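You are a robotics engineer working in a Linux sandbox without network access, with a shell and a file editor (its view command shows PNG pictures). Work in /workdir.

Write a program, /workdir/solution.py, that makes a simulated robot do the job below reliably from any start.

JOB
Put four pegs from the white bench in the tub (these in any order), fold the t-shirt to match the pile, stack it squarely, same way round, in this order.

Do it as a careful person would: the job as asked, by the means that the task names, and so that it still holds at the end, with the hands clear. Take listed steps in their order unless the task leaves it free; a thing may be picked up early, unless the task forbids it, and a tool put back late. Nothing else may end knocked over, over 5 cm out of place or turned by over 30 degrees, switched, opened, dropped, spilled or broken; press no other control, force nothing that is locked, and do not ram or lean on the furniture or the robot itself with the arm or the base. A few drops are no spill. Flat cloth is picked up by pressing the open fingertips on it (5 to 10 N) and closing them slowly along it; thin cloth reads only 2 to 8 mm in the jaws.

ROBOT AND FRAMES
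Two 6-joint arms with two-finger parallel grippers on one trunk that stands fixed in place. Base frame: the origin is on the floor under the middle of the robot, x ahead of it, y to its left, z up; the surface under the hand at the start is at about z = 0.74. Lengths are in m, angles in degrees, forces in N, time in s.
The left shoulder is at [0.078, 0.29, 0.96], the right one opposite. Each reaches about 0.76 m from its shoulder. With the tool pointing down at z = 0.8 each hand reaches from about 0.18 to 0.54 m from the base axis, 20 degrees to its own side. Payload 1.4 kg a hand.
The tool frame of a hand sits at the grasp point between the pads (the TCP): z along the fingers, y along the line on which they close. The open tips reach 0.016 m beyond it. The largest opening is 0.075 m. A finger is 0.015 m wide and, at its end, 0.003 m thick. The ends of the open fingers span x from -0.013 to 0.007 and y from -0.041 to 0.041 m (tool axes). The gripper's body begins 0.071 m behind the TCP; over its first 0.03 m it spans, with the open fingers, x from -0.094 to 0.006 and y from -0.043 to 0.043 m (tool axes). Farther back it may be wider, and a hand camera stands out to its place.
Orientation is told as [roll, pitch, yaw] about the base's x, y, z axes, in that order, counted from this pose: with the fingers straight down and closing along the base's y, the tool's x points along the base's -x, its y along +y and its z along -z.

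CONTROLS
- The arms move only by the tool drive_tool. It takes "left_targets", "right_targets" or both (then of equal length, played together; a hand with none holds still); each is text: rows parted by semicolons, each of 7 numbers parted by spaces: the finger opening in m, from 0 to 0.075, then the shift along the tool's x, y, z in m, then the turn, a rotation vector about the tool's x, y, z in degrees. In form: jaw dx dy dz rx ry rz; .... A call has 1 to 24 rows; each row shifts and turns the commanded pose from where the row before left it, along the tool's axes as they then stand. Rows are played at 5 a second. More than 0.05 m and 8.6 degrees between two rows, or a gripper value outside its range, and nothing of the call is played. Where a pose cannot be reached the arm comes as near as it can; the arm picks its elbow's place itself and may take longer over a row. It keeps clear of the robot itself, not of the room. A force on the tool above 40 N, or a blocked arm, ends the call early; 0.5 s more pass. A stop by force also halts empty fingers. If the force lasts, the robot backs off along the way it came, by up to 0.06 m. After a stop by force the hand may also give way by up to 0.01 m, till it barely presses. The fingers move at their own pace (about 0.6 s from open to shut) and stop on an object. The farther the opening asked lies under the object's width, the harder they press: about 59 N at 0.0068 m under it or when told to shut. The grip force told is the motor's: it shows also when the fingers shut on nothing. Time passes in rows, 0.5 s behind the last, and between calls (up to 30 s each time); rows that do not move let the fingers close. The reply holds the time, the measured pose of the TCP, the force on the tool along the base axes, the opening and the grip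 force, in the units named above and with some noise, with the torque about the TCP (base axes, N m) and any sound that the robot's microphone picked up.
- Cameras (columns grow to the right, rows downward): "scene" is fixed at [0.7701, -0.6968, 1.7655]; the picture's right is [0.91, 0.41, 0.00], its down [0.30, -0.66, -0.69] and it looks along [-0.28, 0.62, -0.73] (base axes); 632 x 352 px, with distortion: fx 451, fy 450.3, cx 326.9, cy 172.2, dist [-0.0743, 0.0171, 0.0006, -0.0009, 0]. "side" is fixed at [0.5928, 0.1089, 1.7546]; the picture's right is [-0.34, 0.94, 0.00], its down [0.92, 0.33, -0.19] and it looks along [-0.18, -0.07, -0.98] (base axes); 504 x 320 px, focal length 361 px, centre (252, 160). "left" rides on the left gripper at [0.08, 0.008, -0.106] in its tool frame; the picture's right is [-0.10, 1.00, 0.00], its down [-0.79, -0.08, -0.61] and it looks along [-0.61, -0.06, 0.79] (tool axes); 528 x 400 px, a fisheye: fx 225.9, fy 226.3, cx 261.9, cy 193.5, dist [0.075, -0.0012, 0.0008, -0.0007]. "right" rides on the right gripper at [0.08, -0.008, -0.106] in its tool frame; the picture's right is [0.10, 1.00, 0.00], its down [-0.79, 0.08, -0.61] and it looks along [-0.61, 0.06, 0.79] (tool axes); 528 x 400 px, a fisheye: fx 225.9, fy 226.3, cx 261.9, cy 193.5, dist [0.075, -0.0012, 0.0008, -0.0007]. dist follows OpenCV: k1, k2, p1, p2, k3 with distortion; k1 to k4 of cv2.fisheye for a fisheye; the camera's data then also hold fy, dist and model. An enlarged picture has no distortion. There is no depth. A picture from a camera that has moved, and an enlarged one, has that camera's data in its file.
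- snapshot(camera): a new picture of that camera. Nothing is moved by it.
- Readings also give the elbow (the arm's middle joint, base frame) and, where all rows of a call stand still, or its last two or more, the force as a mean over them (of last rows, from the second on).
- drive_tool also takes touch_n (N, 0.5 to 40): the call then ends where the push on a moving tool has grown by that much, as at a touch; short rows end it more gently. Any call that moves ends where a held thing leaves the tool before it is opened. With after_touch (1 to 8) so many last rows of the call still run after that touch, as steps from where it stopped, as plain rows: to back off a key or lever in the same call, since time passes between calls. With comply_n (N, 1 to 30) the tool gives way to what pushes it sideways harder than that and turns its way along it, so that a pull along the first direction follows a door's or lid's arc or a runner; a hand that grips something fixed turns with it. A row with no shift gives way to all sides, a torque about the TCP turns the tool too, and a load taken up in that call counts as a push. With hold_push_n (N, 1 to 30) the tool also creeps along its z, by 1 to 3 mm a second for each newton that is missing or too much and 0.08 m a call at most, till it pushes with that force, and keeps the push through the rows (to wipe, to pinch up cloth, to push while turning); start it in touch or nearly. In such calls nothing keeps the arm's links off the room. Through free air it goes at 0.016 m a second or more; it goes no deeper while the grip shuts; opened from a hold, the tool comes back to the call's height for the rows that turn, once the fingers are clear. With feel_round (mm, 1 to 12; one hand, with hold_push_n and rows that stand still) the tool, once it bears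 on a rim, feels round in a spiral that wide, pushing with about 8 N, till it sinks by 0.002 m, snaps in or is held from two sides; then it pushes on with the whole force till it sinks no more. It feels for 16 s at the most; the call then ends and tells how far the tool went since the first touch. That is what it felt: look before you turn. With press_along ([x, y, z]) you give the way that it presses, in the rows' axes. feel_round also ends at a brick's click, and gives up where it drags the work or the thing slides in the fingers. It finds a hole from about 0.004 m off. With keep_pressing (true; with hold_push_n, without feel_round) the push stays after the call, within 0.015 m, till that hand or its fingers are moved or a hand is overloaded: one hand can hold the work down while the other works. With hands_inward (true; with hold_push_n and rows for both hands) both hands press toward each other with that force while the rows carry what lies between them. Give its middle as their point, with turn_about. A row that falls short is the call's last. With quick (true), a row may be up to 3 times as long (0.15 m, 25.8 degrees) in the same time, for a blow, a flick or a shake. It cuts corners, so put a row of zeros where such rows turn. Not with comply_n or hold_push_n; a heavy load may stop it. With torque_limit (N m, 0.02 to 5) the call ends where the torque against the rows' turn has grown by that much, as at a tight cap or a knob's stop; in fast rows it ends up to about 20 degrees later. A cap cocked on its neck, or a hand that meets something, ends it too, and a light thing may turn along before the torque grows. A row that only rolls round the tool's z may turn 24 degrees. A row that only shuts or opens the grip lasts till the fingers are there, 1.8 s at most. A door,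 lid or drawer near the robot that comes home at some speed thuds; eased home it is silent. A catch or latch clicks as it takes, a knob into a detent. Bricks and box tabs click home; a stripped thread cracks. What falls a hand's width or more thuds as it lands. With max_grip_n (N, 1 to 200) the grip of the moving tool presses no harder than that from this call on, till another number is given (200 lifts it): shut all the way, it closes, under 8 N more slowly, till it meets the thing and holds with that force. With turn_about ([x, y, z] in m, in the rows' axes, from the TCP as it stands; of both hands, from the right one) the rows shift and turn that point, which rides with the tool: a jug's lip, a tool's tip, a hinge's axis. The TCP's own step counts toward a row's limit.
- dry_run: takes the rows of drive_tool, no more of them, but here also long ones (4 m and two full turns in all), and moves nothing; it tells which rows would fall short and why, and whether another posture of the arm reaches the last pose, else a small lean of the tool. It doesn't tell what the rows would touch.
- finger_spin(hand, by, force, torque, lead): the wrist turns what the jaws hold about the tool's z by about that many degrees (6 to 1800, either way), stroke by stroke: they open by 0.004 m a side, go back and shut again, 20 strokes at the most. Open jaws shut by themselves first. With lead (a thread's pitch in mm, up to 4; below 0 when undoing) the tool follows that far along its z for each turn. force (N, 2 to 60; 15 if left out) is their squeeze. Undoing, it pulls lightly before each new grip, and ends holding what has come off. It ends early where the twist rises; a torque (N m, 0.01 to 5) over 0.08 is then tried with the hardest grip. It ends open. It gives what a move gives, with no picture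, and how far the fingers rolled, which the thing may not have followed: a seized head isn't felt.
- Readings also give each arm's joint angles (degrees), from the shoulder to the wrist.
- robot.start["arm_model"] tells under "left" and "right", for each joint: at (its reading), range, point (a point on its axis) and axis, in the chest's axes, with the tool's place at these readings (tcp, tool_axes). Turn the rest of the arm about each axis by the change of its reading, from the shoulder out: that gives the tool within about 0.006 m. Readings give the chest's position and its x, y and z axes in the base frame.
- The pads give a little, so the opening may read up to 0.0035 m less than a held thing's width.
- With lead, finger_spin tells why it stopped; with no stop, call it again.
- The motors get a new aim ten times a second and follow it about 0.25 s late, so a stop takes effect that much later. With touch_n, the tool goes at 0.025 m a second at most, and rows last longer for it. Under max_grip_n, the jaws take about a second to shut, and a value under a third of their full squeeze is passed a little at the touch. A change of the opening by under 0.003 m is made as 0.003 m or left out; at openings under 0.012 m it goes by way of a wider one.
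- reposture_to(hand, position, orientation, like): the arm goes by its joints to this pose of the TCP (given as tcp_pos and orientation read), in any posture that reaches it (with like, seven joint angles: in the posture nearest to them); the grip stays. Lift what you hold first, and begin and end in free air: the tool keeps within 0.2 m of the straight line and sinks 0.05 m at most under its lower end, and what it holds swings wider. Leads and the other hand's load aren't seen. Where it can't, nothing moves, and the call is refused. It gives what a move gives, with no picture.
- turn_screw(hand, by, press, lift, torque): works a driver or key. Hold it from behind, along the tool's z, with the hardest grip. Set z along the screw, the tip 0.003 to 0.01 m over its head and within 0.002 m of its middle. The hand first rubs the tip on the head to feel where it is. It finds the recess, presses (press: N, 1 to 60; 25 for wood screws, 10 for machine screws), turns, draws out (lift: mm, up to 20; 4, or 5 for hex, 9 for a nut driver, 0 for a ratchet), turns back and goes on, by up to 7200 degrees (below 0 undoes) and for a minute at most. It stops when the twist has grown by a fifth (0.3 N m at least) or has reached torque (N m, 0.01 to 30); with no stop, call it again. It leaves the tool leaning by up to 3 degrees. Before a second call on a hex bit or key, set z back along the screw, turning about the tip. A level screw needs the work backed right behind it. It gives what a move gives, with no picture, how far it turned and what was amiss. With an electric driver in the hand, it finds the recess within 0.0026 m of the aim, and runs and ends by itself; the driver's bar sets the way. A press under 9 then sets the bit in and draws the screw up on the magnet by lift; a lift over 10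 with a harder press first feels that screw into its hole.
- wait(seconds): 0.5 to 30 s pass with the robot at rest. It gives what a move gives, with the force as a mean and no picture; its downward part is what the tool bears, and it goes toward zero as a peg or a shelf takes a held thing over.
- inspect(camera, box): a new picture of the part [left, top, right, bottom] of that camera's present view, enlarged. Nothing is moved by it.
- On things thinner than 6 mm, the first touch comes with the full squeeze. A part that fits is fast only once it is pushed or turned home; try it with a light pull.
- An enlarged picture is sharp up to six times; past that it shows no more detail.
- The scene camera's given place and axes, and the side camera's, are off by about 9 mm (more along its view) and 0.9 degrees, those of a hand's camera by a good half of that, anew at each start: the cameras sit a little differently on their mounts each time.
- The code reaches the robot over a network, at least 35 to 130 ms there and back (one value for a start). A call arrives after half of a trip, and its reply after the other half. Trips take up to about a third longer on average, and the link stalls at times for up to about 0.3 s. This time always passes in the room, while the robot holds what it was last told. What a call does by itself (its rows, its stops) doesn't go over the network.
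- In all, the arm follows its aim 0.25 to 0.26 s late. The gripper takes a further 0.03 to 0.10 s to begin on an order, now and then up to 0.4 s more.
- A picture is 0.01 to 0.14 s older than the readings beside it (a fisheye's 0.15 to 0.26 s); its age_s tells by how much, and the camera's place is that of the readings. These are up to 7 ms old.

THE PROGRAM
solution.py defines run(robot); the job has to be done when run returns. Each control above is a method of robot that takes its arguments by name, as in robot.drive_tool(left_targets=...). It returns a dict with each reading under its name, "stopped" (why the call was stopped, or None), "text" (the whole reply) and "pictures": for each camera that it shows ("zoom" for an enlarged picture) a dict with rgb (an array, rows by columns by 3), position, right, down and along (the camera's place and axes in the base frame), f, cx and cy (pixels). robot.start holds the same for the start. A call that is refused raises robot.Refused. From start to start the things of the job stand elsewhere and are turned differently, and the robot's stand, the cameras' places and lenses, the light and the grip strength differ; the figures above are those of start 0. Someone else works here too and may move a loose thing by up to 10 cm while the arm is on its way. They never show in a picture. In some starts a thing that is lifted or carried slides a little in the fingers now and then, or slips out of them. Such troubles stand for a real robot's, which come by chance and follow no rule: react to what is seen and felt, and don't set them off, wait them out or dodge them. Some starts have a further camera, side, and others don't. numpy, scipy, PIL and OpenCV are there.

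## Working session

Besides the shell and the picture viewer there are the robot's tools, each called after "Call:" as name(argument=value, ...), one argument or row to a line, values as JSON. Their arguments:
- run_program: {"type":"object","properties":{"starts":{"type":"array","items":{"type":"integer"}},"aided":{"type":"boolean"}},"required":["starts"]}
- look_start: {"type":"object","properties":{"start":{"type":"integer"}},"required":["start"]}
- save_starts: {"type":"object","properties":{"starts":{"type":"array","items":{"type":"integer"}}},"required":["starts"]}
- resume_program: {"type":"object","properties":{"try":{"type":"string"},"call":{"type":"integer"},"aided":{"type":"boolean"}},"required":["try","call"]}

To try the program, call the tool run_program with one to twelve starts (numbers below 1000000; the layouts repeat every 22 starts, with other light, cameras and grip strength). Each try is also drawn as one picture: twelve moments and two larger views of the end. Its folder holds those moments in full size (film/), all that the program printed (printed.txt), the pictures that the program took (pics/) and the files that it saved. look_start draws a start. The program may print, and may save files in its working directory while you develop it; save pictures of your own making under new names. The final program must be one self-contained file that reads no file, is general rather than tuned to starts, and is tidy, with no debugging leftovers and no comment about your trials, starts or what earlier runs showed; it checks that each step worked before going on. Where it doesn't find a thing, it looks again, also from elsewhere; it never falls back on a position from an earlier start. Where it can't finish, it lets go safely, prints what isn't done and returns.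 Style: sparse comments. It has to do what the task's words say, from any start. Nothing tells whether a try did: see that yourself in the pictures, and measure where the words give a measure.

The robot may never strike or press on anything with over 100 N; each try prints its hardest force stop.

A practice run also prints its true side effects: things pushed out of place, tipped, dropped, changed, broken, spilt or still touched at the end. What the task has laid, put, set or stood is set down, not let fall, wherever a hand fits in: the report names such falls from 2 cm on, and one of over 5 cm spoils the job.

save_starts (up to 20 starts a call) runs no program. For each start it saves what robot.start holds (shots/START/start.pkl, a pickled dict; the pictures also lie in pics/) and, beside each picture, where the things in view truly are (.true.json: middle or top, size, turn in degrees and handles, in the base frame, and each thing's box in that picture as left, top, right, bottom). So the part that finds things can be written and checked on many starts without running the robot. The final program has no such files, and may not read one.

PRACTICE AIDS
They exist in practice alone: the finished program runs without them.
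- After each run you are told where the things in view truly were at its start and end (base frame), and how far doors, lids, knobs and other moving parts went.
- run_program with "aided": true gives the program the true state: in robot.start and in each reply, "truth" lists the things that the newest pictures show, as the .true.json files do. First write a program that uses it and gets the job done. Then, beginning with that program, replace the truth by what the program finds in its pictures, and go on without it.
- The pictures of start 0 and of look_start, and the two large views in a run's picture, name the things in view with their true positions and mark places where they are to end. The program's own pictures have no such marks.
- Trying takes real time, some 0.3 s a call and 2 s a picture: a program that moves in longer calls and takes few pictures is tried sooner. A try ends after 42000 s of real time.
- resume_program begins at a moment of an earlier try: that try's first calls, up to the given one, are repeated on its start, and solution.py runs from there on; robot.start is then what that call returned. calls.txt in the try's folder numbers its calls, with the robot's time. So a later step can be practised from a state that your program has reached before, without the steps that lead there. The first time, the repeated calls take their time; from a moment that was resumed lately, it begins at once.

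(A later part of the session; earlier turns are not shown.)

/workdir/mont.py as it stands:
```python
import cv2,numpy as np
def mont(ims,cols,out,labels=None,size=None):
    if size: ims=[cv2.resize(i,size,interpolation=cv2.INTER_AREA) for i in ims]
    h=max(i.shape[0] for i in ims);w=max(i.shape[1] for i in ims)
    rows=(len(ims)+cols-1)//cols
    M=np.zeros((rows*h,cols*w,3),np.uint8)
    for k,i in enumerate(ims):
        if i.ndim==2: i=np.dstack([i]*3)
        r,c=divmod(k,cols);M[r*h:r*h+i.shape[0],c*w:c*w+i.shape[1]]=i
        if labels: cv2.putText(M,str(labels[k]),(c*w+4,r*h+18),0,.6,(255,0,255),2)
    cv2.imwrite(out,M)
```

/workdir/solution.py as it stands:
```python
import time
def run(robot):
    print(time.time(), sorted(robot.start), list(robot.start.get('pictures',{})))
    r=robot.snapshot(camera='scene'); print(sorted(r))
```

```bash
cd /workdir; cat src/a_kin.py src/c_body.py
```

```text
import contextlib
import itertools
from collections import namedtuple

import cv2
import numpy as np
from scipy import ndimage, optimize
from scipy.spatial import cKDTree
from scipy.spatial.transform import Rotation

HANDS = ("left", "right")
SIGN = {"left": 1.0, "right": -1.0}
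OTHER = {"left": "right", "right": "left"}
UP = np.array([0.0, 0.0, 1.0])
DOWNWARD = np.diag([-1.0, 1.0, -1.0])
BENCH = 0.74
OPEN = 0.075
TIP = 0.016
JOINTS = [0, 1, 3, 4, 5, 6]
STRAIGHT = 12.0
STIFFNESS = np.array([75.0, 75, 75, 14, 14, 14])
HAND_BALLS = np.array([[-0.044, 0, -0.168, 0.036], [-0.048, 0, -0.11, 0.043],
                       [0.038, 0, -0.11, 0.012], [0.092, 0, -0.118, 0.02]])
FINGER_BALLS = np.array([[-0.078, 0.013, -0.063, 0.021], [-0.014, 0.013, -0.064, 0.021],
                         [-0.009, 0.005, -0.026, 0.014], [-0.003, 0.001, 0.005, 0.011]])


class Failure(Exception):
    """A step could not be done."""


# ---------------------------------------------------------------- geometry

def unit(v):
    v = np.asarray(v, float)
    return v / (np.linalg.norm(v, axis=-1, keepdims=True) + 1e-12)


def norm(v):
    return np.linalg.norm(v, axis=-1)


def wrap(angle, period=360.0):
    return (angle + period / 2) % period - period / 2


def heading(v):
    v = np.asarray(v, float)
    return np.degrees(np.arctan2(v[..., 1], v[..., 0]))


def way(angle):
    return np.stack([np.cos(np.radians(angle)), np.sin(np.radians(angle))], -1)


def at(xy, z):
    xy = np.asarray(xy, float)
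    return np.stack(np.broadcast_arrays(xy[..., 0], xy[..., 1], z), -1)


def turn(vector):
    vector = np.array(vector, float)
    return Rotation.from_rotvec(vector.reshape(-1, 3), degrees=True).as_matrix().reshape(vector.shape + (3,))


def turn_of(matrix):
    return Rotation.from_matrix(matrix).as_rotvec(degrees=True)


def apply(matrix, vector):
    return (matrix @ vector[..., None])[..., 0]


def facing(yaw, lean=0.0, toward=None):
    """Tool axes: fingers down, turned by yaw, then with the tips leant toward a heading."""
    yaw, lean, toward = np.broadcast_arrays(yaw, lean, yaw if toward is None else toward)
    return turn(at(way(toward - 90), 0) * lean[..., None]) @ turn(UP * yaw[..., None]) @ DOWNWARD


class Frame:
    """A place and a heading on the bench; its own axes run ahead and to the left."""

    def __init__(self, origin, yaw):
        self.origin, self.yaw = np.array(origin[:2], float), float(wrap(yaw))
        self.axes = way([self.yaw, self.yaw + 90])

    def world(self, points):
        return np.asarray(points, float) @ self.axes + self.origin

    def local(self, points):
        return (np.asarray(points, float)[..., :2] - self.origin) @ self.axes.T


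class Arm:
    """Kinematics of one arm, from the robot's arm model; all of it works on stacks of poses."""

    def __init__(self, hand, model, chest):
        self.hand = hand
        self.q0 = np.array(model["at"], float)[JOINTS]
        self.range = np.array(model["range"], float)[JOINTS]
        self.point = np.array(model["point"], float)[JOINTS] + chest
        self.axis = unit(np.array(model["axis"], float)[JOINTS])
        self.tcp0 = np.array(model["tcp"], float) + chest
        self.axes0 = Rotation.from_matrix(np.array(model["tool_axes"], float).T).as_matrix()
        p, a = self.point, self.axis
        along = np.linalg.lstsq(np.c_[a[4], -a[5]], p[5] - p[4], rcond=None)[0][0]
        wrist = p[4] = p[4] + along * a[4]
        self.base = p[0][:2]
        self.offset = self.axes0.T @ (self.tcp0 - wrist)
        self.shoulder = np.array([norm(p[1][:2] - self.base), p[1][2]])
        self.links = [norm(p[2] - p[1]), norm(p[3] - p[2]), norm(wrist - p[3])]
        across = np.cross(UP, at(unit(wrist[:2] - self.base), 0))
        self.sense = np.sign([a[0][2], 1, 1, 1, a[4] @ np.cross(wrist - p[3], across), a[5] @ self.axes0[:, 2]])
        upper, fore, _ = self.links
        self.longest = np.sqrt(upper ** 2 + fore ** 2 + 2 * upper * fore * np.cos(np.radians(STRAIGHT)))
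        self.zero = self.bias = np.zeros(6)
        self.zero = self.q0 - self.solve(self.tcp0, self.axes0)[0]
        knee = p[2] + 0.035 * unit(p[3] - p[2]) + 0.04 * np.cross(unit(p[3] - p[2]), across)
        self.flesh = {1: np.c_[np.linspace(p[1], p[2], 5)[1:], [0.048, 0.048, 0.048, 0.058]],
                      2: np.c_[np.linspace(knee, p[3], 6), [0.084, 0.055, 0.044, 0.042, 0.046, 0.051]],
                      3: np.c_[[wrist + 0.068 * a[4] * self.sense[4]], [0.044]]}

    def chain(self, q):
        """The rotation and shift that each joint's link has made since the start."""
        rot, shift = np.eye(3), np.zeros(3)
        steps = turn(self.axis * (np.asarray(q) + self.bias - self.q0)[..., None])
        for point, step in zip(self.point, np.moveaxis(steps, -3, 0)):
            rot, shift = rot @ step, apply(rot, point - step @ point) + shift
            yield rot, shift

    def forward(self, q):
        rot, shift = list(self.chain(q))[-1]
        return rot @ self.tcp0 + shift, rot @ self.axes0

    def balls(self, q, jaw=OPEN):
        """Balls (x, y, z, radius) that cover the arm; the last four are the fingers' ends."""
        links = list(self.chain(q))
        finger = FINGER_BALLS + [0, jaw / 2, 0, 0]
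        hand = np.vstack([HAND_BALLS, np.stack([finger, finger * [1, -1, 1, 1]], 1).reshape(-1, 4)])
        parts = {**self.flesh, 5: np.c_[self.tcp0 + hand[:, :3] @ self.axes0.T, hand[:, 3]]}
        centres = np.concatenate([part[:, :3] @ np.swapaxes(links[i][0], -1, -2) + links[i][1][..., None, :]
                                  for i, part in parts.items()], -2)
        radii = np.concatenate([part[:, 3:] for part in parts.values()])
        return np.concatenate([centres, radii + 0 * centres[..., :1]], -1)

    def solve(self, pos, axes):
        """Joint readings for a pose, and the room (degrees) that each joint has left."""
        wrist = pos - axes @ self.offset
        flat = wrist[..., :2] - self.base
        radius = norm(flat) + 1e-9
        c, s = flat[..., 0] / radius, flat[..., 1] / radius
        x, z = ((c * v[..., 0] + s * v[..., 1], c * v[..., 1] - s * v[..., 0], v[..., 2])
                for v in (axes[..., 0], axes[..., 2]))
        pitch, side = np.arctan2(z[0], -z[2]), np.arcsin(np.clip(z[1], -1, 1))
        cp, sp = np.sin(pitch), np.cos(pitch)
        roll = np.arctan2(x[0] * z[1] * cp + x[1] * (z[2] * sp - z[0] * cp) - x[2] * z[1] * sp,
                          x[0] * sp + x[2] * cp)
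        upper, fore, last = self.links
        r, h = radius - last * cp - self.shoulder[0], wrist[..., 2] + last * sp - self.shoulder[1]
        cos_bend = (r * r + h * h - upper ** 2 - fore ** 2) / (2 * upper * fore)
        bend = np.arccos(np.clip(cos_bend, -1, 1))
        first = -np.arctan2(h, r) - np.arctan2(fore * np.sin(bend), upper + fore * np.cos(bend))
        raw = np.degrees(np.stack([np.arctan2(s, c), first, bend, np.pi / 2 - pitch - first - bend, side, roll], -1))
        middle = self.range.mean(1)
        q = middle + wrap(self.zero + self.sense * raw - self.bias - middle)
        room = np.minimum(q - self.range[:, 0], self.range[:, 1] - q)
        room[..., 2] = np.minimum(2 + 500 * (self.longest - np.hypot(r, h)), self.range[2, 1] - q[..., 2])
        return q, room

    def outreach(self, q):
        """How far the wrist is ahead of the axis of the first joint."""
        pitches = np.cumsum(np.radians(q + self.bias - self.zero)[..., 1:4], -1)
        return self.shoulder[0] + np.cos(pitches) @ self.links

    def pressing(self, q):
        """By how much the joints' aims must lead them for the fingertips to press down with one newton."""
        pos, axes = self.forward(q)
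        levers = [np.cross(rot @ axis, pos + TIP * axes[:, 2] - rot @ point - shift)[2]
                  for axis, point, (rot, shift) in zip(self.axis, self.point, self.chain(q))]
        return np.degrees(-np.array(levers) / STIFFNESS)

    def bearing(self, xy):
        return heading(np.asarray(xy)[..., :2] - self.base)
# ---------------------------------------------------------------- motion

# How firmly a hand's yaw, lean and sideways tilt are held to the wish, per degree.
LOOSE = (0.004, 0.008, 0.008)
LEVEL = (0.03, 0.02, 0.6)
SQUARE = (0.1, 0.02, 0.3)
SUPPLE = (0.04, 0.025, 0.025)
STIFF = (0.2, 0.1, 0.1)
RIGID = (0.6, 0.6, 0.6)
PARK = np.array([26.0, -32, 66, 83, 70, 83])
TRUNK_HALF = np.array([0.125, 0.38])
TRUNK_TOP = 0.884
TRUNK_MARGIN = np.repeat([0.016, 0.032], [11, 12])

# A place for the fingertips, with the yaw and slant wished there and the tie to the station before.
Station = namedtuple("Station", "tip yaw firm tie slant", defaults=(LOOSE, SUPPLE, (0, 0)))
Plan = namedtuple("Plan", "cost poses")
Row = namedtuple("Row", "pos axes jaw press", defaults=(0,))


def tool_axes(angles):
    yaw, lean, tilt = np.moveaxis(np.asarray(angles, float), -1, 0)
    return turn(UP * yaw[..., None]) @ turn(np.stack([tilt, -lean, 0 * yaw], -1)) @ DOWNWARD


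def tip_of(pose):
    return pose[0] + TIP * pose[1][:, 2]


def yaw_of(pose):
    return heading(pose[1][:, 1]) - 90


def apart(a, b):
    """For each ball of a, its gap to the nearest ball of b."""
    p, q = a[..., :3], np.swapaxes(b[..., :3], -1, -2)
    squares = (p * p).sum(-1)[..., None] + (q * q).sum(-2)[..., None, :] - 2 * p @ q
    return (np.sqrt(np.maximum(squares, 0)) - b[..., None, :, 3]).min(-1) - a[..., 3]


def strain_of(slack, softness):
    """Grows smoothly as a limit is neared."""
    excess = (2 - slack) / softness
    return 0.6 * (np.log1p(np.exp(np.clip(excess, -12, 12))) + np.maximum(excess - 12, 0))


class Room:
    """What the arms have to keep clear of: the bench, the wall on the left, and upright boxes."""

    def __init__(self):
        self.wall = 0.47
        self.boxes = {"trunk": (Frame((0, 0), 0), TRUNK_HALF, TRUNK_TOP - 0.046, TRUNK_TOP),
                      "post": (Frame((0, 0), 0), (0.04, 0.04), 0.9, 2.0)}

    def clearance(self, balls, caution):
        x, y, z, radius = np.moveaxis(balls, -1, 0)
        pressed_in = np.maximum(BENCH - (z - radius)[..., -2:].min(-1, keepdims=True), 0)
        gap = np.minimum(z + pressed_in - BENCH, self.wall - y)
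        for name, (frame, half, low, high) in self.boxes.items():
            (c, s), dx, dy = frame.axes[0], x - frame.origin[0], y - frame.origin[1]
            off = np.array([abs(c * dx + s * dy) - half[0], abs(c * dy - s * dx) - half[1],
                            np.maximum(low - z, z - high)])
            margin = TRUNK_MARGIN + caution if name == "trunk" else 0
            gap = np.minimum(gap, np.sqrt((np.maximum(off, 0) ** 2).sum(0)) + np.minimum(off.max(0), 0) - margin)
        return gap - radius


class Body:
    """The two arms: where they truly are, and how they can get to other places."""

    def __init__(self, robot):
        self.robot = robot
        self.now = robot.start
        self.room = Room()
        chest = np.array(self.now["chest position"], float)
        self.arm, self.model = ({h: Arm(h, self.now["arm_model"][h], chest) for h in HANDS} for _ in range(2))
        self.order = {h: self.reading(h) for h in HANDS}
        self.row = {h: Row(*self.pose(h), OPEN) for h in HANDS}
        self.aim = {h: self.joints(h) for h in HANDS}
        self.unsure, self.caution, self.urge = set(), 0.0, 0.0

    def reading(self, hand):
        angles = self.now[hand + "_orientation"]
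        return (np.array(self.now[hand + "_tcp_pos"], float),
                Rotation.from_euler("xyz", angles, degrees=True).as_matrix() @ DOWNWARD)

    def joints(self, hand):
        return self.model[hand].solve(*self.reading(hand))[0]

    def pose(self, hand):
        return self.arm[hand].forward(self.joints(hand))

    def tip(self, hand):
        return tip_of(self.pose(hand))

    def width(self, hand):
        return self.now[hand + "_gripper_width"]

    def force(self, hand):
        return np.array(self.now[hand + "_contact_force"], float)

    def gaps(self, joints, jaws):
        """For each arm named, the room that its balls leave to the other arm and to the things around."""
        balls = {h: self.arm[h].balls(joints[h] if h in joints else PARK, jaws[h]) for h in HANDS}
        return {h: (apart(balls[h], balls[OTHER[h]]), self.room.clearance(balls[h], self.caution)) for h in joints}

    def slack(self, hands, tips, angles, jaw):
        """How far these poses are from every limit; one unit is a degree or 2 mm."""
        axes = tool_axes(angles)
        solved = {h: self.arm[h].solve(tips[:, i] - TIP * axes[..., i, :, 2], axes[..., i, :, :])
                  for i, h in enumerate(hands)}
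        parts = [room - 3 for _, room in solved.values()]
        for other, around in self.gaps({h: q for h, (q, _) in solved.items()}, dict.fromkeys(HANDS, jaw)).values():
            parts += [(other[..., :-4] - 0.016 - self.caution) * 500, (around[..., :-4] - 0.005) * 500]
        return np.concatenate(parts, -1)

    def first_guesses(self, hand, stations, flips):
        """Wished and trial angles of one hand, for each way round that it may be turned."""
        arm, tips = self.arm[hand], np.array([s.tip for s in stations])
        out, leans = arm.bearing(tips), np.arange(5.0, 110, 5)[:, None]
        for flip in flips:
            yaw = np.array([s.yaw for s in stations], float)
            off = wrap((yaw - out).mean() + flip)
            yaw += off - (yaw - out).mean()
            if abs(off) < 125 or len(flips) == 1:
                start = out + np.clip(yaw - out, -100, 100)
                trial = np.dstack([start + 0 * leans, leans[..., None] * way(out - start)])
                axes = tool_axes(trial)
                room = arm.solve(tips - TIP * axes[..., 2], axes)[1].min(-1)
                slants = [Frame((0, 0), angle).local(s.slant) for angle, s in zip(yaw, stations)]
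                yield np.c_[yaw, slants], trial[np.minimum(room, 7).argmax(0), np.arange(len(yaw))]

    def plan(self, paths, jaw=0.05, flips=(0, 180)):
        """Poses through the stations of each hand, the other being parked; None if there are none."""
        hands = list(paths)
        tips, firm, tie = (np.stack([[s[k] for s in paths[h]] for h in hands], 1).astype(float) for k in (0, 2, 3))
        if max(norm(tips[:, i, :2] - self.arm[h].base).max() for i, h in enumerate(hands)) > 0.76:
            return None
        guesses = list(itertools.product(*(self.first_guesses(h, paths[h], flips) for h in hands)))
        count, size = len(tips), 3 * len(hands)
        wish, x = np.array(guesses).transpose(2, 0, 3, 1, 4).reshape(2, -1, count * size)
        steps = tie.reshape(-1, 1)[size:] * (np.eye(count * size)[size:] - np.eye(count * size)[:-size])
        spring = np.diag(firm.ravel() ** 2) + steps.T @ steps
        nudges = np.vstack([np.zeros(size), 0.1 * np.eye(size)]).reshape(-1, 1, 1, len(hands), 3)
        best, lowest = None, np.full(len(x), np.inf)
        for stride in np.geomspace(22, 1.5, 20):
            slack = self.slack(hands, tips, x.reshape(-1, count, len(hands), 3) + nudges, jaw)
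            strain = strain_of(slack, max(stride / 4, 1))
            pull = (x - wish) @ spring
            cost = (pull * (x - wish)).sum(1) + (strain_of(slack[0], 1) ** 2).sum((1, 2))
            for k in np.flatnonzero(slack[0].min((1, 2)) > -0.5):
                if best is None or cost[k] < best[0]:
                    best = cost[k], x[k].copy()
            slope = (strain[1:] - strain[0]).transpose(1, 2, 0, 3) / 0.1
            matrix = np.tile(spring + 2e-4 * np.eye(count * size), (len(x), 1, 1))
            for k in range(count):
                part = slice(k * size, (k + 1) * size)
                matrix[:, part, part] += slope[:, k] @ np.swapaxes(slope[:, k], 1, 2)
            step = np.linalg.solve(matrix, (pull + apply(slope, strain[0]).reshape(len(x), -1))[..., None])[..., 0]
            x = x - step * np.minimum(1, stride / (abs(step).max(1, keepdims=True) + 1e-9))
            lowest = np.minimum(lowest, cost)
            going = (abs(step).max(1) > 0.7) & ((stride > 10) | (lowest < 3 * (best[0] if best else 100) + 5))
            x, wish, lowest = x[going], wish[going], lowest[going]
            if not len(x):
                break
        if best is None or best[0] > 150:
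            return None
        axes = tool_axes(best[1].reshape(count, -1, 3))
        return Plan(best[0], {h: list(zip(tips[:, i] - TIP * axes[:, i, :, 2], axes[:, i]))
                              for i, h in enumerate(hands)})

    def drive(self, rows, **options):
        """One call with rows for one hand or both; tells whether all of them ran."""
        for hand, path in rows.items():
            arm, text = self.arm[hand], []
            aims = arm.solve(np.array([row.pos for row in path]), np.array([row.axes for row in path]))[0]
            leads = [row.press * arm.pressing(q) if row.press else 0 * q for row, q in zip(path, aims)]
            for pos, axes, row in zip(*self.model[hand].forward(aims + leads), path):
                last_pos, last_axes = self.order[hand]
                shift, spin = last_axes.T @ (pos - last_pos), turn_of(last_axes.T @ axes)
                if norm(shift) > 0.0499 or norm(spin) > 8.55:
                    options["quick"] = True
                self.order[hand] = pos, axes
                text.append(" ".join("%.5f" % v for v in (row.jaw, *shift, *spin)))
            self.row[hand], self.aim[hand] = path[-1], aims[-1]
            options[hand + "_targets"] = "; ".join(text)
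        self.now = self.robot.drive_tool(**options)
        short = "out of reach" in self.now["text"]
        if short:
            self.unsure |= set(rows)
            self.caution = min(self.caution + 0.003 * ("would meet" in self.now["text"]), 0.009)
        if self.now["stopped"] or short and any(self.strayed(h) for h in rows):
            for hand in rows:
                self.stand(hand, self.reading(hand))
            return False
        return True

    def stand(self, hand, pose):
        self.order[hand], self.aim[hand] = pose, self.model[hand].solve(*pose)[0]
        self.row[hand] = self.row[hand]._replace(press=0)

    def strayed(self, hand):
        row, (pos, axes) = self.row[hand], self.pose(hand)
        return norm(row.pos - pos) > 0.025 or norm(turn_of(row.axes.T @ axes)) > 8

    def park(self):
        """Takes both hands up and back, where they hide nothing and see the whole bench."""
        for _ in range(3):
            with contextlib.suppress(Failure):
                if Move(self).park().attempt():
                    break
        else:
            self.unsure = set(HANDS)
        for hand in sorted(self.unsure):
            pos, axes = self.model[hand].forward(PARK)
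            angles = Rotation.from_matrix(axes @ DOWNWARD).as_euler("xyz", degrees=True)
            self.now = self.robot.reposture_to(hand=hand, position=pos.tolist(), orientation=angles.tolist(),
                                               like=np.insert(PARK, 2, 0).tolist())
            self.stand(hand, self.reading(hand) if self.now["stopped"] else (pos, axes))
            self.unsure.remove(hand)


class Move:
    """Collects the rows of a movement of one hand or both, and plays them."""

    def __init__(self, body):
        self.body = body
        self.rows = {h: [Row(*body.arm[h].forward(body.aim[h]), *body.row[h][2:])] for h in HANDS}
        self.moving = set()

    def last(self, hand):
        return self.rows[hand][-1]

    def add(self, rows):
        self.moving |= set(rows)
        count = max(map(len, rows.values()), default=0)
        for hand in HANDS:
            self.rows[hand] += rows.get(hand, [self.last(hand)] * count)
        return self

    def follow(self, paths, speed=0.25, jaw=None):
        """Straight lines through the poses of each hand, kept in step; the fingers go to an opening meanwhile."""
        first = {h: self.last(h) for h in paths}
        pos, axes = ({h: np.array([p[k] for p in [first[h], *path]]) for h, path in paths.items()} for k in (0, 1))
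        spins = {h: turn_of(np.swapaxes(a[:-1], 1, 2) @ a[1:]) for h, a in axes.items()}
        opening = {h: 0 if jaw is None else jaw - first[h].jaw for h in paths}
        effort = np.max([np.maximum(np.maximum(norm(np.diff(pos[h], axis=0)), abs(opening[h]) / 2) * 5 / speed,
                                    norm(spins[h]) / min(8 + 40 * speed, 24)) for h in paths], 0)
        done = np.r_[0, np.cumsum(effort + 1e-9)]
        shares = np.linspace(0, 1, max(int(done[-1] + 0.97), 1) + 1)[1:]
        marks = np.interp(shares * done[-1], done, np.arange(len(done)))
        legs = np.minimum(marks.astype(int), len(effort) - 1)
        return self.add({h: [Row(pos[h][k] + part * (pos[h][k + 1] - pos[h][k]), axes[h][k] @ turn(part * spins[h][k]),
                                 first[h].jaw + share * opening[h], first[h].press)
                             for k, part, share in zip(legs, marks - legs, shares)] for h in paths})

    def take(self, plan, first, last=None, speed=0.25, jaw=None):
        """Follows a plan from one of its stations to another."""
        last = first if last is None else last
        return self.follow({h: p[first:last + 1 or None] for h, p in plan.poses.items()}, speed, jaw)

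    def grip(self, hands, jaw, rows=1):
        """Works the fingers over so many rows; the slight jiggle keeps these rows short."""
        shares = np.linspace(0, 1, rows + 1)[1:]
        return self.add({h: [Row(pos + UP * 2e-4 * (k % 2 - 0.5), axes, was + (jaw - was) * share, press)
                             for k, share in enumerate(shares)] for h in hands for pos, axes, was, press in [self.last(h)]})

    def press(self, hands, force, rows=1):
        """Changes the force with which the fingertips bear on what is under them."""
        return self.add({h: [self.last(h)._replace(press=press) for press in np.linspace(self.last(h).press, force, rows + 1)[1:]]
                         for h in hands})

    def pause(self, rows):
        return self.add({h: [self.last(h)] * rows for h in self.moving})

    def swing(self, goals, jaws=()):
        """Takes the hands by their joints to these joint angles, bending round what is in the way."""
        body, share = self.body, np.linspace(0, 1, 21)[:, None]
        first = {h: body.arm[h].solve(*self.last(h)[:2])[0] for h in HANDS}
        jaws = {h: jaws[h] if h in jaws else self.last(h).jaw for h in HANDS}
        goals = {h: q for h, q in goals.items() if abs(q - first[h]).max() > 0.3 or jaws[h] != self.last(h).jaw}
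        if not goals:
            return self
        dice, best = np.random.default_rng(0), (-np.inf, None)
        for sizes in (np.zeros(5), np.linspace(4, 20, 25), np.linspace(15, 45, 50)):
            ways, stagger = dict(first), np.resize([0, 0.25, -0.25, 0.5, -0.5], (len(sizes), 1, 1)) * (len(goals) - 1)
            for h, goal in goals.items():
                done = np.clip((share - np.maximum(SIGN[h] * stagger, 0)) / (1 - abs(stagger)), 0, 1)
                bulge = dice.normal([-0.2, -0.5, 0, -0.2, 0, 0], [0.6, 0.4, 0.6, 0.6, 0.4, 0.4], (len(sizes), 1, 6))
                ways[h] = first[h] + (goal - first[h]) * done + bulge * sizes[:, None, None] * np.sin(np.pi * done)
                ways[h] = np.clip(ways[h], body.arm[h].range[:, 0] + [1, 1, 8, 1, 1, 1], body.arm[h].range[:, 1] - 1)
            gaps = body.gaps(ways, jaws)
            ahead = [body.arm[h].outreach(ways[h])[..., None] - 0.03 for h in goals]
            gaps = np.concatenate([gap for h in goals for gap in gaps[h]] + ahead, -1)
            grown = 0.1 * np.maximum(share - abs(stagger), 0)
            need = np.minimum(np.minimum(gaps[:, :1] + grown, gaps[:, -1:] + grown[:, ::-1]), 0.035)
            spare = np.minimum((gaps - need).min((1, 2)) + 0.012, 0)
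            if spare.max() > best[0]:
                best = spare.max(), {h: ways[h][spare.argmax()] for h in goals}
            if best[0] >= 0:
                break
        if sizes[0] > 10: log("swing", best[0])  #DEV
        if best[0] < -0.02:
            raise Failure("there is no clear way for the arm")
        effort = 1e-9
        for h, q in best[1].items():
            pos, axes = body.arm[h].forward(q)
            spins = turn_of(np.swapaxes(axes[:-1], 1, 2) @ axes[1:])
            effort = np.maximum(effort, np.max([norm(np.diff(pos, axis=0)) / 0.12, norm(spins) / 22,
                                                abs(np.diff(q, axis=0)).max(1) / 20], 0))
        done = np.r_[0, np.cumsum(effort)]
        pace = np.r_[0.6, np.ones(max(int(np.ceil(done[-1] - 1.5)), 0)), 0.65, 0.25]
        marks = np.cumsum(pace) * done[-1] / pace.sum()
        return self.add({h: [Row(*pose, jaws[h]) for pose in zip(*body.arm[h].forward(
            np.array([np.interp(marks, done, column) for column in q.T]).T))] for h, q in best[1].items()})

    def begin(self, plan, jaw=None, station=0):
        """Swings to a station of a plan, and parks the hand that has no part in it."""
        return self.swing({h: self.body.arm[h].solve(*plan.poses[h][station])[0] if h in plan.poses else PARK
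                           for h in HANDS}, {h: jaw for h in plan.poses if jaw is not None})

    def park(self):
        return self.swing(dict.fromkeys(HANDS, PARK), {h: 0.015 for h in HANDS if self.last(h).jaw}).pause(1)

    def attempt(self, **options):
        count = len(self.rows["left"]) - 1
        return not count or all(self.body.drive({h: [self.rows[h][k] for k in part] for h in self.moving}, **options)
                                for part in np.array_split(np.arange(1, count + 1), -(-count // 24)))

    def play(self, **options):
        if not self.attempt(**options):
            raise Failure("a movement was stopped (%s)" % (self.body.now["stopped"] or "out of reach"))
```

```bash
cd /workdir; cat sim/eg.py; wc -l sim/*.py | tail -40; cat sim/bot.py
```

```text
# end game lab: eg.py "[V,...]" [film]; starts from a cached packet beside the turned pile
from world import *
from multiprocessing import Pool
SRC=open('/workdir/solution.py').read()
def side(b,res=.002):
    c=b.c;X=c.X[:,:3].astype(float);Z,I,A=c.draw(np.c_[(.3-X[:,1])/res,(.93-X[:,2]-.25*(X[:,0]-.3))/res],X[:,0]-.25*X[:,2]+1,np.c_[c.U,.45+.55*abs(c.normals()@[-.5,.35,.79]),X[:,2]],c.T,300,100)
    im=np.where((I>=0)[...,None],c.colour(Z,I,A,3),215).astype(np.uint8)[...,::-1].copy();y=b.pile.origin[1]
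    cv2.rectangle(im,(int((.3-y-.122)/res),int((.93-.781)/res)),(int((.3-y+.122)/res),95),(0,0,255))
    t=c.picture(res,(.25,.57,-.3,.3));cv2.polylines(t,[np.int32(([.57,.3]-b.pile.world(np.array([[1,1],[1,-1],[-1,-1],[-1,1]])*[.122,.1075]))[:,::-1]/res)],True,(0,0,255));return np.vstack([t,im])
def one(a):
    k,VV=a;VV=dict(VV);kw=VV.pop('kw',{});d=f'/workdir/tmp/w/e{k}';os.makedirs(d,exist_ok=True);os.chdir(d);os.system('rm -f log.txt steps.pkl')
    b=world(4,VV.get('seed',1),pegs=False,flat=(.47,.03,-90,1),**kw);G={'BOT':b};exec(compile(SRC,'/workdir/solution.py','exec'),G);G['V'].update(VV,lax=1)
    r=G['Spy'](b);y=G['Body'](r);B=G['Bench'](y);S=G['Shirt'](B);K=G['Stack'](B);G['_S']['eyes']=B.eyes;G['held']=G['draw']=lambda *a:0;F=[]
    b.snap=lambda:F.append((side(b),''));f='/workdir/tmp/pk_%s_%s.npy'%(VV.get('seed',1),''.join(map(str,kw.values())))
    B.survey();B.find_edge()
    if VV.get('fresh') or not os.path.exists(f):
        while S.stage!='packet':
            b.every=VV.get('film') if S.stage==VV.get('fresh') else None
            S.work();B.survey()
        np.save(f,b.c.X[:,:3])
    else: b.c.place(np.load(f));B.survey()
    b.every=None;F.append((side(b),str(k)));P=lambda:G['squared'](G['Shape'](B.grid,B.shirt),90);p=P();K.home=B.pile
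    b.pile=Frame(p.frame.world([-p.half[0]-G['PILE_GAP']-.118,0]),p.frame.yaw);b.setboxes();B.pile=G['Frame'](b.pile.origin,b.pile.yaw);B.survey()
    b.every=VV.get('film') if not VV.get('fresh') else None;K.slide_packet(P());b.every=None;B.survey();F.append((side(b),'laid'));o=f'{k} {VV} {p.half.round(3)} {b.score()}'
    for n in range(VV.get('back',0)):
        b.every=VV.get('film2');K.take_back();B.survey();F.append((side(b),'back'));o+='\n   '+str(b.score())
    print(o,flush=True);return F
if __name__=='__main__':
    cv2.setNumThreads(0);F=sum(Pool(2).map(one,list(enumerate(eval(sys.argv[1]))),1),[]);mont([f[0] for f in F],6,'/workdir/v/a.png',[f[1] for f in F])
  186 sim/bot.py
   24 sim/ca.py
   35 sim/cb.py
  216 sim/cloth.py
   29 sim/eg.py
   34 sim/gen.py
   15 sim/go.py
  149 sim/jit.py
   16 sim/lab.py
   22 sim/pk.py
   41 sim/pol.py
   15 sim/t1.py
   24 sim/t2.py
   20 sim/t3.py
   16 sim/t4.py
   29 sim/t5.py
   25 sim/t6.py
   20 sim/t7.py
   11 sim/u1.py
   30 sim/world.py
  957 total
# stand-in robot: kinematic arms, local cloth, simple cameras
import sys,pickle,json,glob,os
sys.path[:0]=['/workdir','/workdir/sim']
for _f in('a_kin','b_cam'): exec(compile(open(f'/workdir/src/{_f}.py').read(),f'/workdir/src/{_f}.py','exec'))
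from cloth import Cloth,fish
from mont import mont
PILETEX=np.zeros((250,220,3),np.uint8);PILETEX[:]=(48,120,118);fish(PILETEX,110,165,1.);cv2.ellipse(PILETEX,(110,0),(62,55),0,0,180,(30,85,85),3)
class Rig:
    """cloth + two floating grippers"""
    def __init__(s,near=.27,pile=((.48,-.58),0),seed=0,left=.55,byaw=0,fr=.5,**kw):
        s.fr=fr;s.c=Cloth(**kw);s.rng=np.random.default_rng(seed);s.near=near;s.pile=Frame(*pile);s.t=0;s.awake=1.;s.film=[];s.every=None;s.depth=None;s.tub=None;s.pegs=[];s.got={}
        s.bench=Frame(Frame((0,0),byaw).world([near+.42,left-.72]),byaw);s.setboxes()
        s.cmd={h:[np.array([.3,SIGN[h]*.3,1.3]),DOWNWARD.copy(),OPEN] for h in HANDS};s.p={h:list(v) for h,v in s.cmd.items()};s.f={h:s.cmd[h][0].copy() for h in HANDS}
        s.pin={h:[] for h in HANDS};s.closing={h:False for h in HANDS};s.ten=np.zeros(3);s.geo=9;s.press={h:0 for h in HANDS}
    def setboxes(s): s.c.boxes([(at(s.bench.origin,.64),s.bench.yaw,[.42,.72,.1],s.fr),(at(s.pile.origin,.72),s.pile.yaw,[.122,.1075,.061],.6),([0,0,.87],0,[.125,.38,.03],.3)]+([(at(s.tub.origin,.72),s.tub.yaw,[.065,.055,.07],.3)] if s.tub else []))
    def layers(s,xy):
        X=s.c.X[:,:3].astype(float);T=s.c.T;a=X[T[:,0],:2];u=X[T[:,1],:2]-a;v=X[T[:,2],:2]-a;d=xy-a;den=u[:,0]*v[:,1]-u[:,1]*v[:,0]+1e-15
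        p=(d[:,0]*v[:,1]-d[:,1]*v[:,0])/den;q=(u[:,0]*d[:,1]-u[:,1]*d[:,0])/den;B=np.c_[1-p-q,p,q]
        return sorted([(B[t]@X[T[t],2],t,B[t],(u[t],v[t],den[t])) for t in np.where(B.min(1)>=0)[0]],key=lambda l:-l[0])
    def floor(s,xy): return .781 if (abs(s.pile.local(xy))<[.1,.088]).all() else .74
    def grab(s,h):
        pos,ax,jaw=s.p[h];F=s.hf(h);z=(pos+ax[:,2]*TIP)[2]
        for f in s.pegs+[s.tub]:
            if f and((z<.756 and(abs(f.local(F.origin))<[.035,.015]).all()) if f is not s.tub else(z<.785 and abs((abs(f.local(F.origin))-[.065,.055]).max())<.018)):
                s.got[h]=(f,F.local(f.origin),f.yaw-F.yaw,.0027 if f is s.tub else .014);return
        tips=[pos+ax[:,2]*TIP+ax[:,1]*k*jaw/2 for k in(-1,0,1)]
        L=[[l for l in s.layers(t[:2]) if l[0]>t[2]-.012] for t in tips];n=[len(l) for l in L]
        if max(n)==0: return
        if min(n[0],n[2])==0 and max(n[0],n[2])>0: k=0 if n[0] else 2;take=s.depth or 8
        else: k=1 if n[1] else 0;take=s.depth or s.rng.choice([2,2,3,4])
        for i,(z,t,b,(u,v,den)) in enumerate(L[k][:take]):
            d=ax[:2,0]*.006;p=(d[0]*v[1]-d[1]*v[0])/den;q=(u[0]*d[1]-u[1]*d[0])/den;db=np.array([-p-q,p,q])
            for e in((-1,1) if abs(db).max()<.45 else(0,)):
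                w=b+e*db;x=w@s.c.X[s.c.T[t],:3];o=ax.T@(x-pos)-[0,(k-1)*jaw/2,0]
                s.pin[h].append(dict(v=s.c.T[t],w=w,o=o,k=k-1,i=i,end=np.array([e*.006,0,TIP-.002])+[0,(k-1)*-.003*i,-.003*(min(take,n[k])-1-i)*(k==1)]))
        if all(s.pin.values()):
            s.geo=min(max(norm(a['w']@s.c.U[a['v']]-b['w']@s.c.U[b['v']]),a['w']@s.c.geo[np.ix_(a['v'],b['v'])]@b['w']-.005) for a in s.pin['left'] for b in s.pin['right'])
    def hf(s,h): p,a,_=s.p[h];return Frame(p+a[:,2]*TIP,heading(a[:,1]))
    def rigid(s):
        for h,(f,xy,yaw,w) in list(s.got.items()):
            R=[(g,f.local(g.origin),g.yaw-f.yaw) for g in s.pegs if f is s.tub and norm(g.origin-f.origin)<.055];F=s.hf(h);f.__init__(F.world(xy),F.yaw+yaw)
            for g,o,y in R: g.__init__(f.world(o),f.yaw+y)
            if s.cmd[h][2]>w+.004 and s.cmd[h][2]>s.p[h][2]: del s.got[h];s.setboxes()
        was=Frame(s.pile.origin,s.pile.yaw);lt=s.__dict__.setdefault('lt',{});C=[]
        for h in HANDS:
          for e in(-1,1):
            p,a,j=s.p[h];t=p+a[:,2]*TIP+a[:,1]*e*j/2;d=t[:2]-lt.get((h,e),t)[:2];lt[h,e]=t;L=s.pile.local(t);g=np.array([.125,.112])-abs(L)
            if s.pin[h] or t[2]>.795: continue
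            for f in s.pegs:
                if h not in s.got and j<.008 and t[2]<.755 and(abs(f.local(t))<[.039,.01]).all(): f.origin=f.origin+d/2
            if g.min()>.02 and s.press[h]>2: s.pile.origin=s.pile.origin+d/2
            elif t[2]<.775 and -.005<g.min()<.02: C.append((t[:2],was.local(t[:2]-d)))
        for t,l in C*6:
            L=s.pile.local(t);g=np.array([.125,.112])-abs(L);k=g.argmin()
            if g[k]<=0: continue
            n=-np.eye(2)[k]*np.sign(L[k]);u=np.eye(2)[1-k];r=np.array([-L[1],L[0]])/.14;f=n*g[k]+u*np.clip((L-l)@u,-.8*g[k],.8*g[k]);f=f/(1+(unit(f)@r)**2)
            s.pile=Frame(s.pile.world(f),s.pile.yaw+np.degrees(f@r/.14))
        if norm(was.origin-s.pile.origin)>0:
            s.setboxes()
            if(abs(was.local(s.c.X[:,:2]))<.14).all(1).mean()>.8: s.c.X[:,:2]=s.pile.world(was.local(s.c.X[:,:2]))
    def held(s,h): return np.mean([p['w']@s.c.U[p['v']] for p in s.pin[h][:2]],0) if s.pin[h] else None
    def tick(s):
        c=s.c;s.t+=.025;pos={}
        for h in HANDS:
            s.f[h]=s.f[h]+(s.cmd[h][0]-s.f[h])*.2;pos[h]=s.f[h].copy();ax=s.p[h][1]=s.p[h][1]@turn(turn_of(s.p[h][1].T@s.cmd[h][1])*.2)
            low=pos[h]+ax[:,2]*TIP;pen=s.floor(low)+.002-(low[2]-abs(ax[2,1])*s.p[h][2]/2-abs(ax[2,0])*.008);s.press[h]=max(pen,0)*500;pos[h][2]+=max(pen,0)
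        d=pos['left']-pos['right'];T=max(norm(d)-s.geo,0)/(2/500+1/600) if all(s.pin.values()) else 0;s.ten=unit(d)*T
        for h in HANDS:
            s.p[h][0]=pos[h]-SIGN[h]*s.ten/500;j=s.p[h][2];g=s.cmd[h][2]
            if g<j-.002 and not s.closing[h] and not s.pin[h]: s.closing[h]=True;s.grab(h)
            if g>=j-1e-4: s.closing[h]=False
            if g>j+.002 and j>.012 and s.pin[h]: s.pin[h]=[];s.awake=1.5
            s.p[h][2]=j+np.clip(g-j,-.0015 if s.pin[h] else -.003,.003)
        n=0;s.rigid()
        for h in HANDS:
            p,ax,j=s.p[h]
            for q in s.pin[h]:
                q['o']+=np.clip(q['end']-q['o'],-.0006,.0006);c.PV[n]=q['v'];c.PB[n,:3]=q['w'];c.PC[n]=q['w']@c.X[q['v']];c.PG[n,:3]=p+ax@(q['o']+[0,q['k']*j/2,0]);n+=1
        k=0
        for h in HANDS:
            p,ax,j=s.p[h]
            for a,b,r0,r1 in([[-.012,j/2,-.025],[-.04,j/2,-.07],.008,.03],[[-.012,-j/2,-.025],[-.04,-j/2,-.07],.008,.03],[[-.044,0,-.1],[-.044,0,-.17],.045,.04],[[.087,0,-.116],[0,0,-.118],.018,.01]):
                if norm(c.X[:,:3]-p-ax@a).min()<.09: c.CAP[k,:,:3]=[p+ax@a,ax@(np.array(b)-a),[r0,r1-r0,0]];k+=1
        if n: s.awake=1.5
        if s.awake>0: s.awake-=.025;c.m.set(npin=n,ncap=k);c.run(25)
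        if s.every and int(s.t/s.every)!=int((s.t-.025)/s.every) and s.awake>0: s.snap()
    def snap(s,label=None,tilt=0,res=.004):
        box=(.13,.87,-.78,.42);im=s.c.picture(res,box,tilt);P=lambda p:(int((box[3]-p[1])/res),int((box[1]-p[0])/res))
        if not tilt:
            for f,hx,hy in[(s.pile,.122,.1075),(s.bench,.42,.72)]+([(s.tub,.065,.055)] if s.tub else []):
                cv2.polylines(im,[np.array([P(f.world([a*hx,b*hy])) for a,b in((1,1),(1,-1),(-1,-1),(-1,1))])],True,(60,60,200))
            for h in HANDS:
                if s.p[h][0][2]<1.0 or s.pin[h]: cv2.circle(im,P(s.p[h][0]),3,(255,0,0) if h=='left' else(0,0,255),-1)
        s.film.append((im,label or '%.0f'%s.t))
    def show(s,out='/workdir/v/a.png',cols=6): mont([f[0] for f in s.film],cols,out,[f[1] for f in s.film])
    def move(s,goals,secs):
        a={h:list(s.cmd[h]) for h in goals};n=max(1,round(secs/.025));r={h:turn_of(a[h][1].T@g[1]) for h,g in goals.items()}
        for i in range(1,n+1):
            for h,g in goals.items(): s.cmd[h]=[a[h][0]+(g[0]-a[h][0])*i/n,a[h][1]@turn(r[h]*i/n),g[2] if len(g)>2 else a[h][2]]
            s.tick()
    def point(s,u,d):
        c=s.c;D=norm(c.U-[u,d]);k=np.argsort(D)[:6];A=np.c_[c.U[k]-[u,d],np.ones(6)];return np.linalg.lstsq(A,c.X[k,:3].astype(float),rcond=None)[0][2]
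    def score(s,frame=None):
        L=(frame or s.pile).local(s.c.X[:,:2]);lo,hi=L.min(0),L.max(0);neck=s.point(0,.03);top=s.layers(s.point(0,.07)[:2])
        m=np.zeros((400,400),np.uint8)
        for t in s.c.T: cv2.fillConvexPoly(m,(L[t]*500+200).round().astype(np.int32),1)
        (cx,cy),(a,b),ang=cv2.minAreaRect(L.astype(np.float32));sw=abs(wrap(ang,180))>45
        return dict(edges=(np.r_[hi,-lo]-[.122,.1075]*2).round(3).tolist(),size=np.round([b,a] if sw else[a,b],3).tolist(),yaw=round(wrap(ang,90)),fill=round(float(m.sum()*4e-6/((a+.002)*(b+.002))),2),neck=(frame or s.pile).local(neck).round(3).tolist(),
                    up=bool(top and s.c.front[top[0][1]] and s.c.U[s.c.T[top[0][1]],1].mean()<.12),z=np.percentile(s.c.X[:,2],[0,100]).round(3).tolist())
class Bot(Rig):
    class Refused(Exception): pass
    def __init__(s,sid,err=.003,noside=False,**kw):
        Rig.__init__(s,**kw);S=pickle.load(open(f'/workdir/shots/{sid}/start.pkl','rb'));s.S=S;s.issues=[]
        s.arm={h:Arm(h,S['arm_model'][h],np.array(S['chest position'])) for h in HANDS};s.cam={k:dict(v) for k,v in S['pictures'].items() if not(noside and k=='side')};s.mount={}
        for h in HANDS:
            p,a=s.arm[h].tcp0,s.arm[h].axes0;s.cmd[h]=[p,a,OPEN];s.p[h]=[p,a,OPEN];s.f[h]=p;v=View(s.cam[h],h);s.mount[h]=(a.T@(v.pos-p),a.T@v.axes)
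        s.raw={h:s.cmd[h][:2] for h in HANDS};s.off={k:s.rng.normal(0,err,3) for k in s.cam};s.start=dict(S,pictures=s.cam)
    def reply(s,text='',stopped=None,pictures={}):
        o={'time_s':s.t,'text':text,'stopped':stopped,'pictures':pictures,'chest position':s.S['chest position']}
        for h in HANDS:
            p,a,j=s.p[h];q=s.arm[h].solve(p,a)[0];n=len({x['i'] for x in s.pin[h]})
            o.update({h+'_tcp_pos':p.tolist(),h+'_orientation':Rotation.from_matrix(a@DOWNWARD).as_euler('xyz',degrees=True).tolist(),h+'_gripper_width':max(j,.0021*n,s.got[h][3] if h in s.got else 0),h+'_grasp_force':59*(j<.002),
                      h+'_contact_force':(-SIGN[h]*s.ten+UP*s.press[h]+s.rng.normal(0,1,3)).tolist(),h+'_joint angles':np.insert(q,2,0).tolist()})
        return o
    def drive_tool(s,quick=False,**k):
        R={h:np.array([[float(x) for x in r.split()] for r in k[h+'_targets'].split(';')]) for h in HANDS if h+'_targets' in k};n=len(next(iter(R.values())));assert n<=24;text=''
        for i in range(n):
            G={}
            for h,r in R.items():
                r=r[i];m=3 if quick else 1
                if norm(r[1:4])>.05*m or norm(r[4:])>8.6*m: raise s.Refused(f'row too long {h} {i} {r}')
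                p,a=s.raw[h];p,a=s.raw[h]=p+a@r[1:4],a@turn(r[4:]);G[h]=(*s.relax(h,p,a),r[0])
            Q={h:s.arm[h].solve(*G.get(h,s.cmd[h])[:2]) for h in HANDS};B=[s.arm[h].balls(Q[h][0],s.p[h][2]) for h in HANDS]
            bad=[h+' limit '+str(Q[h][0].round()) for h in R if Q[h][1].min()<-.5]
            d=(norm(B[0][:,None,:3]-B[1][:,:3])-B[0][:,None,3]-B[1][:,3]).min()
            if d<-.008: bad.append('meet %.3f'%d)
            for h,b in zip(HANDS,B):
                e=(norm(np.maximum(abs(b[3:,:3]-[0,0,.87])-[.125,.38,.027],0))-b[3:,3]).min()
                if e<-.003: s.issues.append(f'{s.t:.0f} {h} platform {e:.3f}')
                if (b[:-4,2]-b[:-4,3]).min()<.738: s.issues.append(f'{s.t:.0f} {h} bench')
                if (s.bench.local(b)[:,1]+b[:,3]).max()>.75: s.issues.append(f'{s.t:.0f} {h} wall')
            if bad: text='out of reach '+str(bad);s.issues.append(f'{s.t:.0f} row {i}/{n} {text}');break
            still=all(abs(r[i,1:]).max()<1e-6 for r in R.values());dj=max(abs(G[h][2]-s.p[h][2]) for h in G)
            s.move(G,max(.2,dj/.06) if still else .2)
            if norm(s.ten)>22: s.issues.append(f'{s.t:.0f} tension {norm(s.ten):.0f}')
        s.move({},.6);return s.reply(text)
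    def relax(s,h,p,a):
        t=p+a[:,2]*TIP;z=s.floor(s.cmd[h][0]+s.cmd[h][1][:,2]*TIP)-.0035
        if t[2]>=z: return p,a
        q=s.arm[h].solve(p,a)[0];m=q;F=0
        for k in range(4):
            d=s.arm[h].pressing(m);Z=lambda F:(lambda p,a:p[2]+a[2,2]*TIP)(*s.arm[h].forward(q-F*d));F+=(z-Z(F))/(Z(F+1)-Z(F));m=q-F*d
        return s.arm[h].forward(m)
    def reposture_to(s,hand,position,orientation,like=None): s.raw[hand]=(np.array(position),Rotation.from_euler('xyz',orientation,degrees=True).as_matrix()@DOWNWARD);s.move({hand:s.raw[hand]},1);return s.reply()
    def wait(s,seconds): s.move({},seconds);return s.reply()
    def camera(s,name):
        d=dict(s.cam[name])
        if name in HANDS:
            p,a,_=s.p[name];d['position']=p+a@s.mount[name][0];d['right'],d['down'],d['along']=(a@s.mount[name][1]).T
        return d
    def render(s,d,name):
        v=View(d,name);v.pos=v.pos+s.off[name];w,h=v.size;key=(name,round(d['f'],1),round(d['cx'],1),w,h);C=s.__dict__.setdefault('rays',{})
        if key not in C: C[key]=cv2.resize(v.local_rays(np.dstack(np.meshgrid((np.arange(w//4)+.5)*w/(w//4)-.5,(np.arange(h//4)+.5)*h/(h//4)-.5))).astype(np.float32),(w,h))
        ray=C[key]@v.axes.T.astype(np.float32);rz=np.minimum(ray[...,2],-1e-3);im=np.zeros((h,w,3),np.float32);im[:]=(190,135,95);Z=np.full((h,w),9,np.float32)
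        def slab(f,half,z,col):
            t=(z-v.pos[2])/rz;L=f.local(v.pos[:2]+ray[...,:2]*t[...,None]).astype(np.float32);m=(abs(L[...,0])<half[0])&(abs(L[...,1])<half[1])&(t>0);Z[m]=t[m]
            im[m]=col if col is not None else cv2.remap(PILETEX,110-L[...,1]*1000,125-L[...,0]*1000,cv2.INTER_LINEAR)[m]
        slab(s.bench,(.42,.72),.739,(205,203,198))
        for z in(.745,.763): slab(s.pile,(.122,.1075),z,(28,80,78))
        slab(s.pile,(.122,.1075),.78,None)
        if s.tub:
            for z in(.75,.79): slab(s.tub,(.065,.055),z,(175,140,25))
        for f in s.pegs: slab(f,(.039,.009),.75,(160,45,35))
        slab(Frame((0,0),0),(.125,.38),.9,(70,70,72))
        c=s.c;X=c.X[:,:3].astype(float);z,I,A=c.draw(v.project(X),norm(X-v.pos),np.c_[c.U,.45+.55*abs(c.normals()@[-.3,.35,.89]),X[:,2]],c.T,w,h);m=z<Z
        im[m]=c.colour(z,I,A,max(.6,.008*v.focal[0]/norm(X.mean(0)-v.pos)))[m];Z=np.minimum(Z,z)
        for hand in HANDS:
            for k,b in enumerate(s.arm[hand].balls(s.arm[hand].solve(*s.p[hand][:2])[0],s.p[hand][2])):
                r=b[:3]-v.pos;l=norm(r)
                if l>.06 and r@v.axes[:,2]>0: im[(ray@(r/l).astype(np.float32)>np.sqrt(1-min(.75*b[3]/l,.99)**2))&(Z>l-b[3])]=(215,215,215) if k in(0,1,5,6,7) else(50,50,50)
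        return dict(d,rgb=np.clip(cv2.GaussianBlur(im,(0,0),.6)+s.rng.normal(0,1.5,im.shape),0,255).astype(np.uint8))
    def snapshot(s,camera): s.move({},.1);return s.reply(pictures={camera:s.render(s.camera(camera),camera)})
    def inspect(s,camera,box):
        s.move({},.1);d=s.camera(camera);v=View(d,camera);l,t,r,b=box;R=v.local_rays(np.array([[l,t],[r,t],[l,b],[r,b]])-.5);xy=R[:,:2]/np.maximum(R[:,2:],.3);lo,hi=xy.min(0),xy.max(0)
        f=min((v.size/(hi-lo)).min(),v.focal[0]*6);c=v.size/2-(lo+hi)/2*f
        d={k:d[k] for k in('position','right','down','along','rgb')};d.update(f=f,cx=c[0],cy=c[1]);return s.reply(pictures={'zoom':s.render(d,camera)})
```

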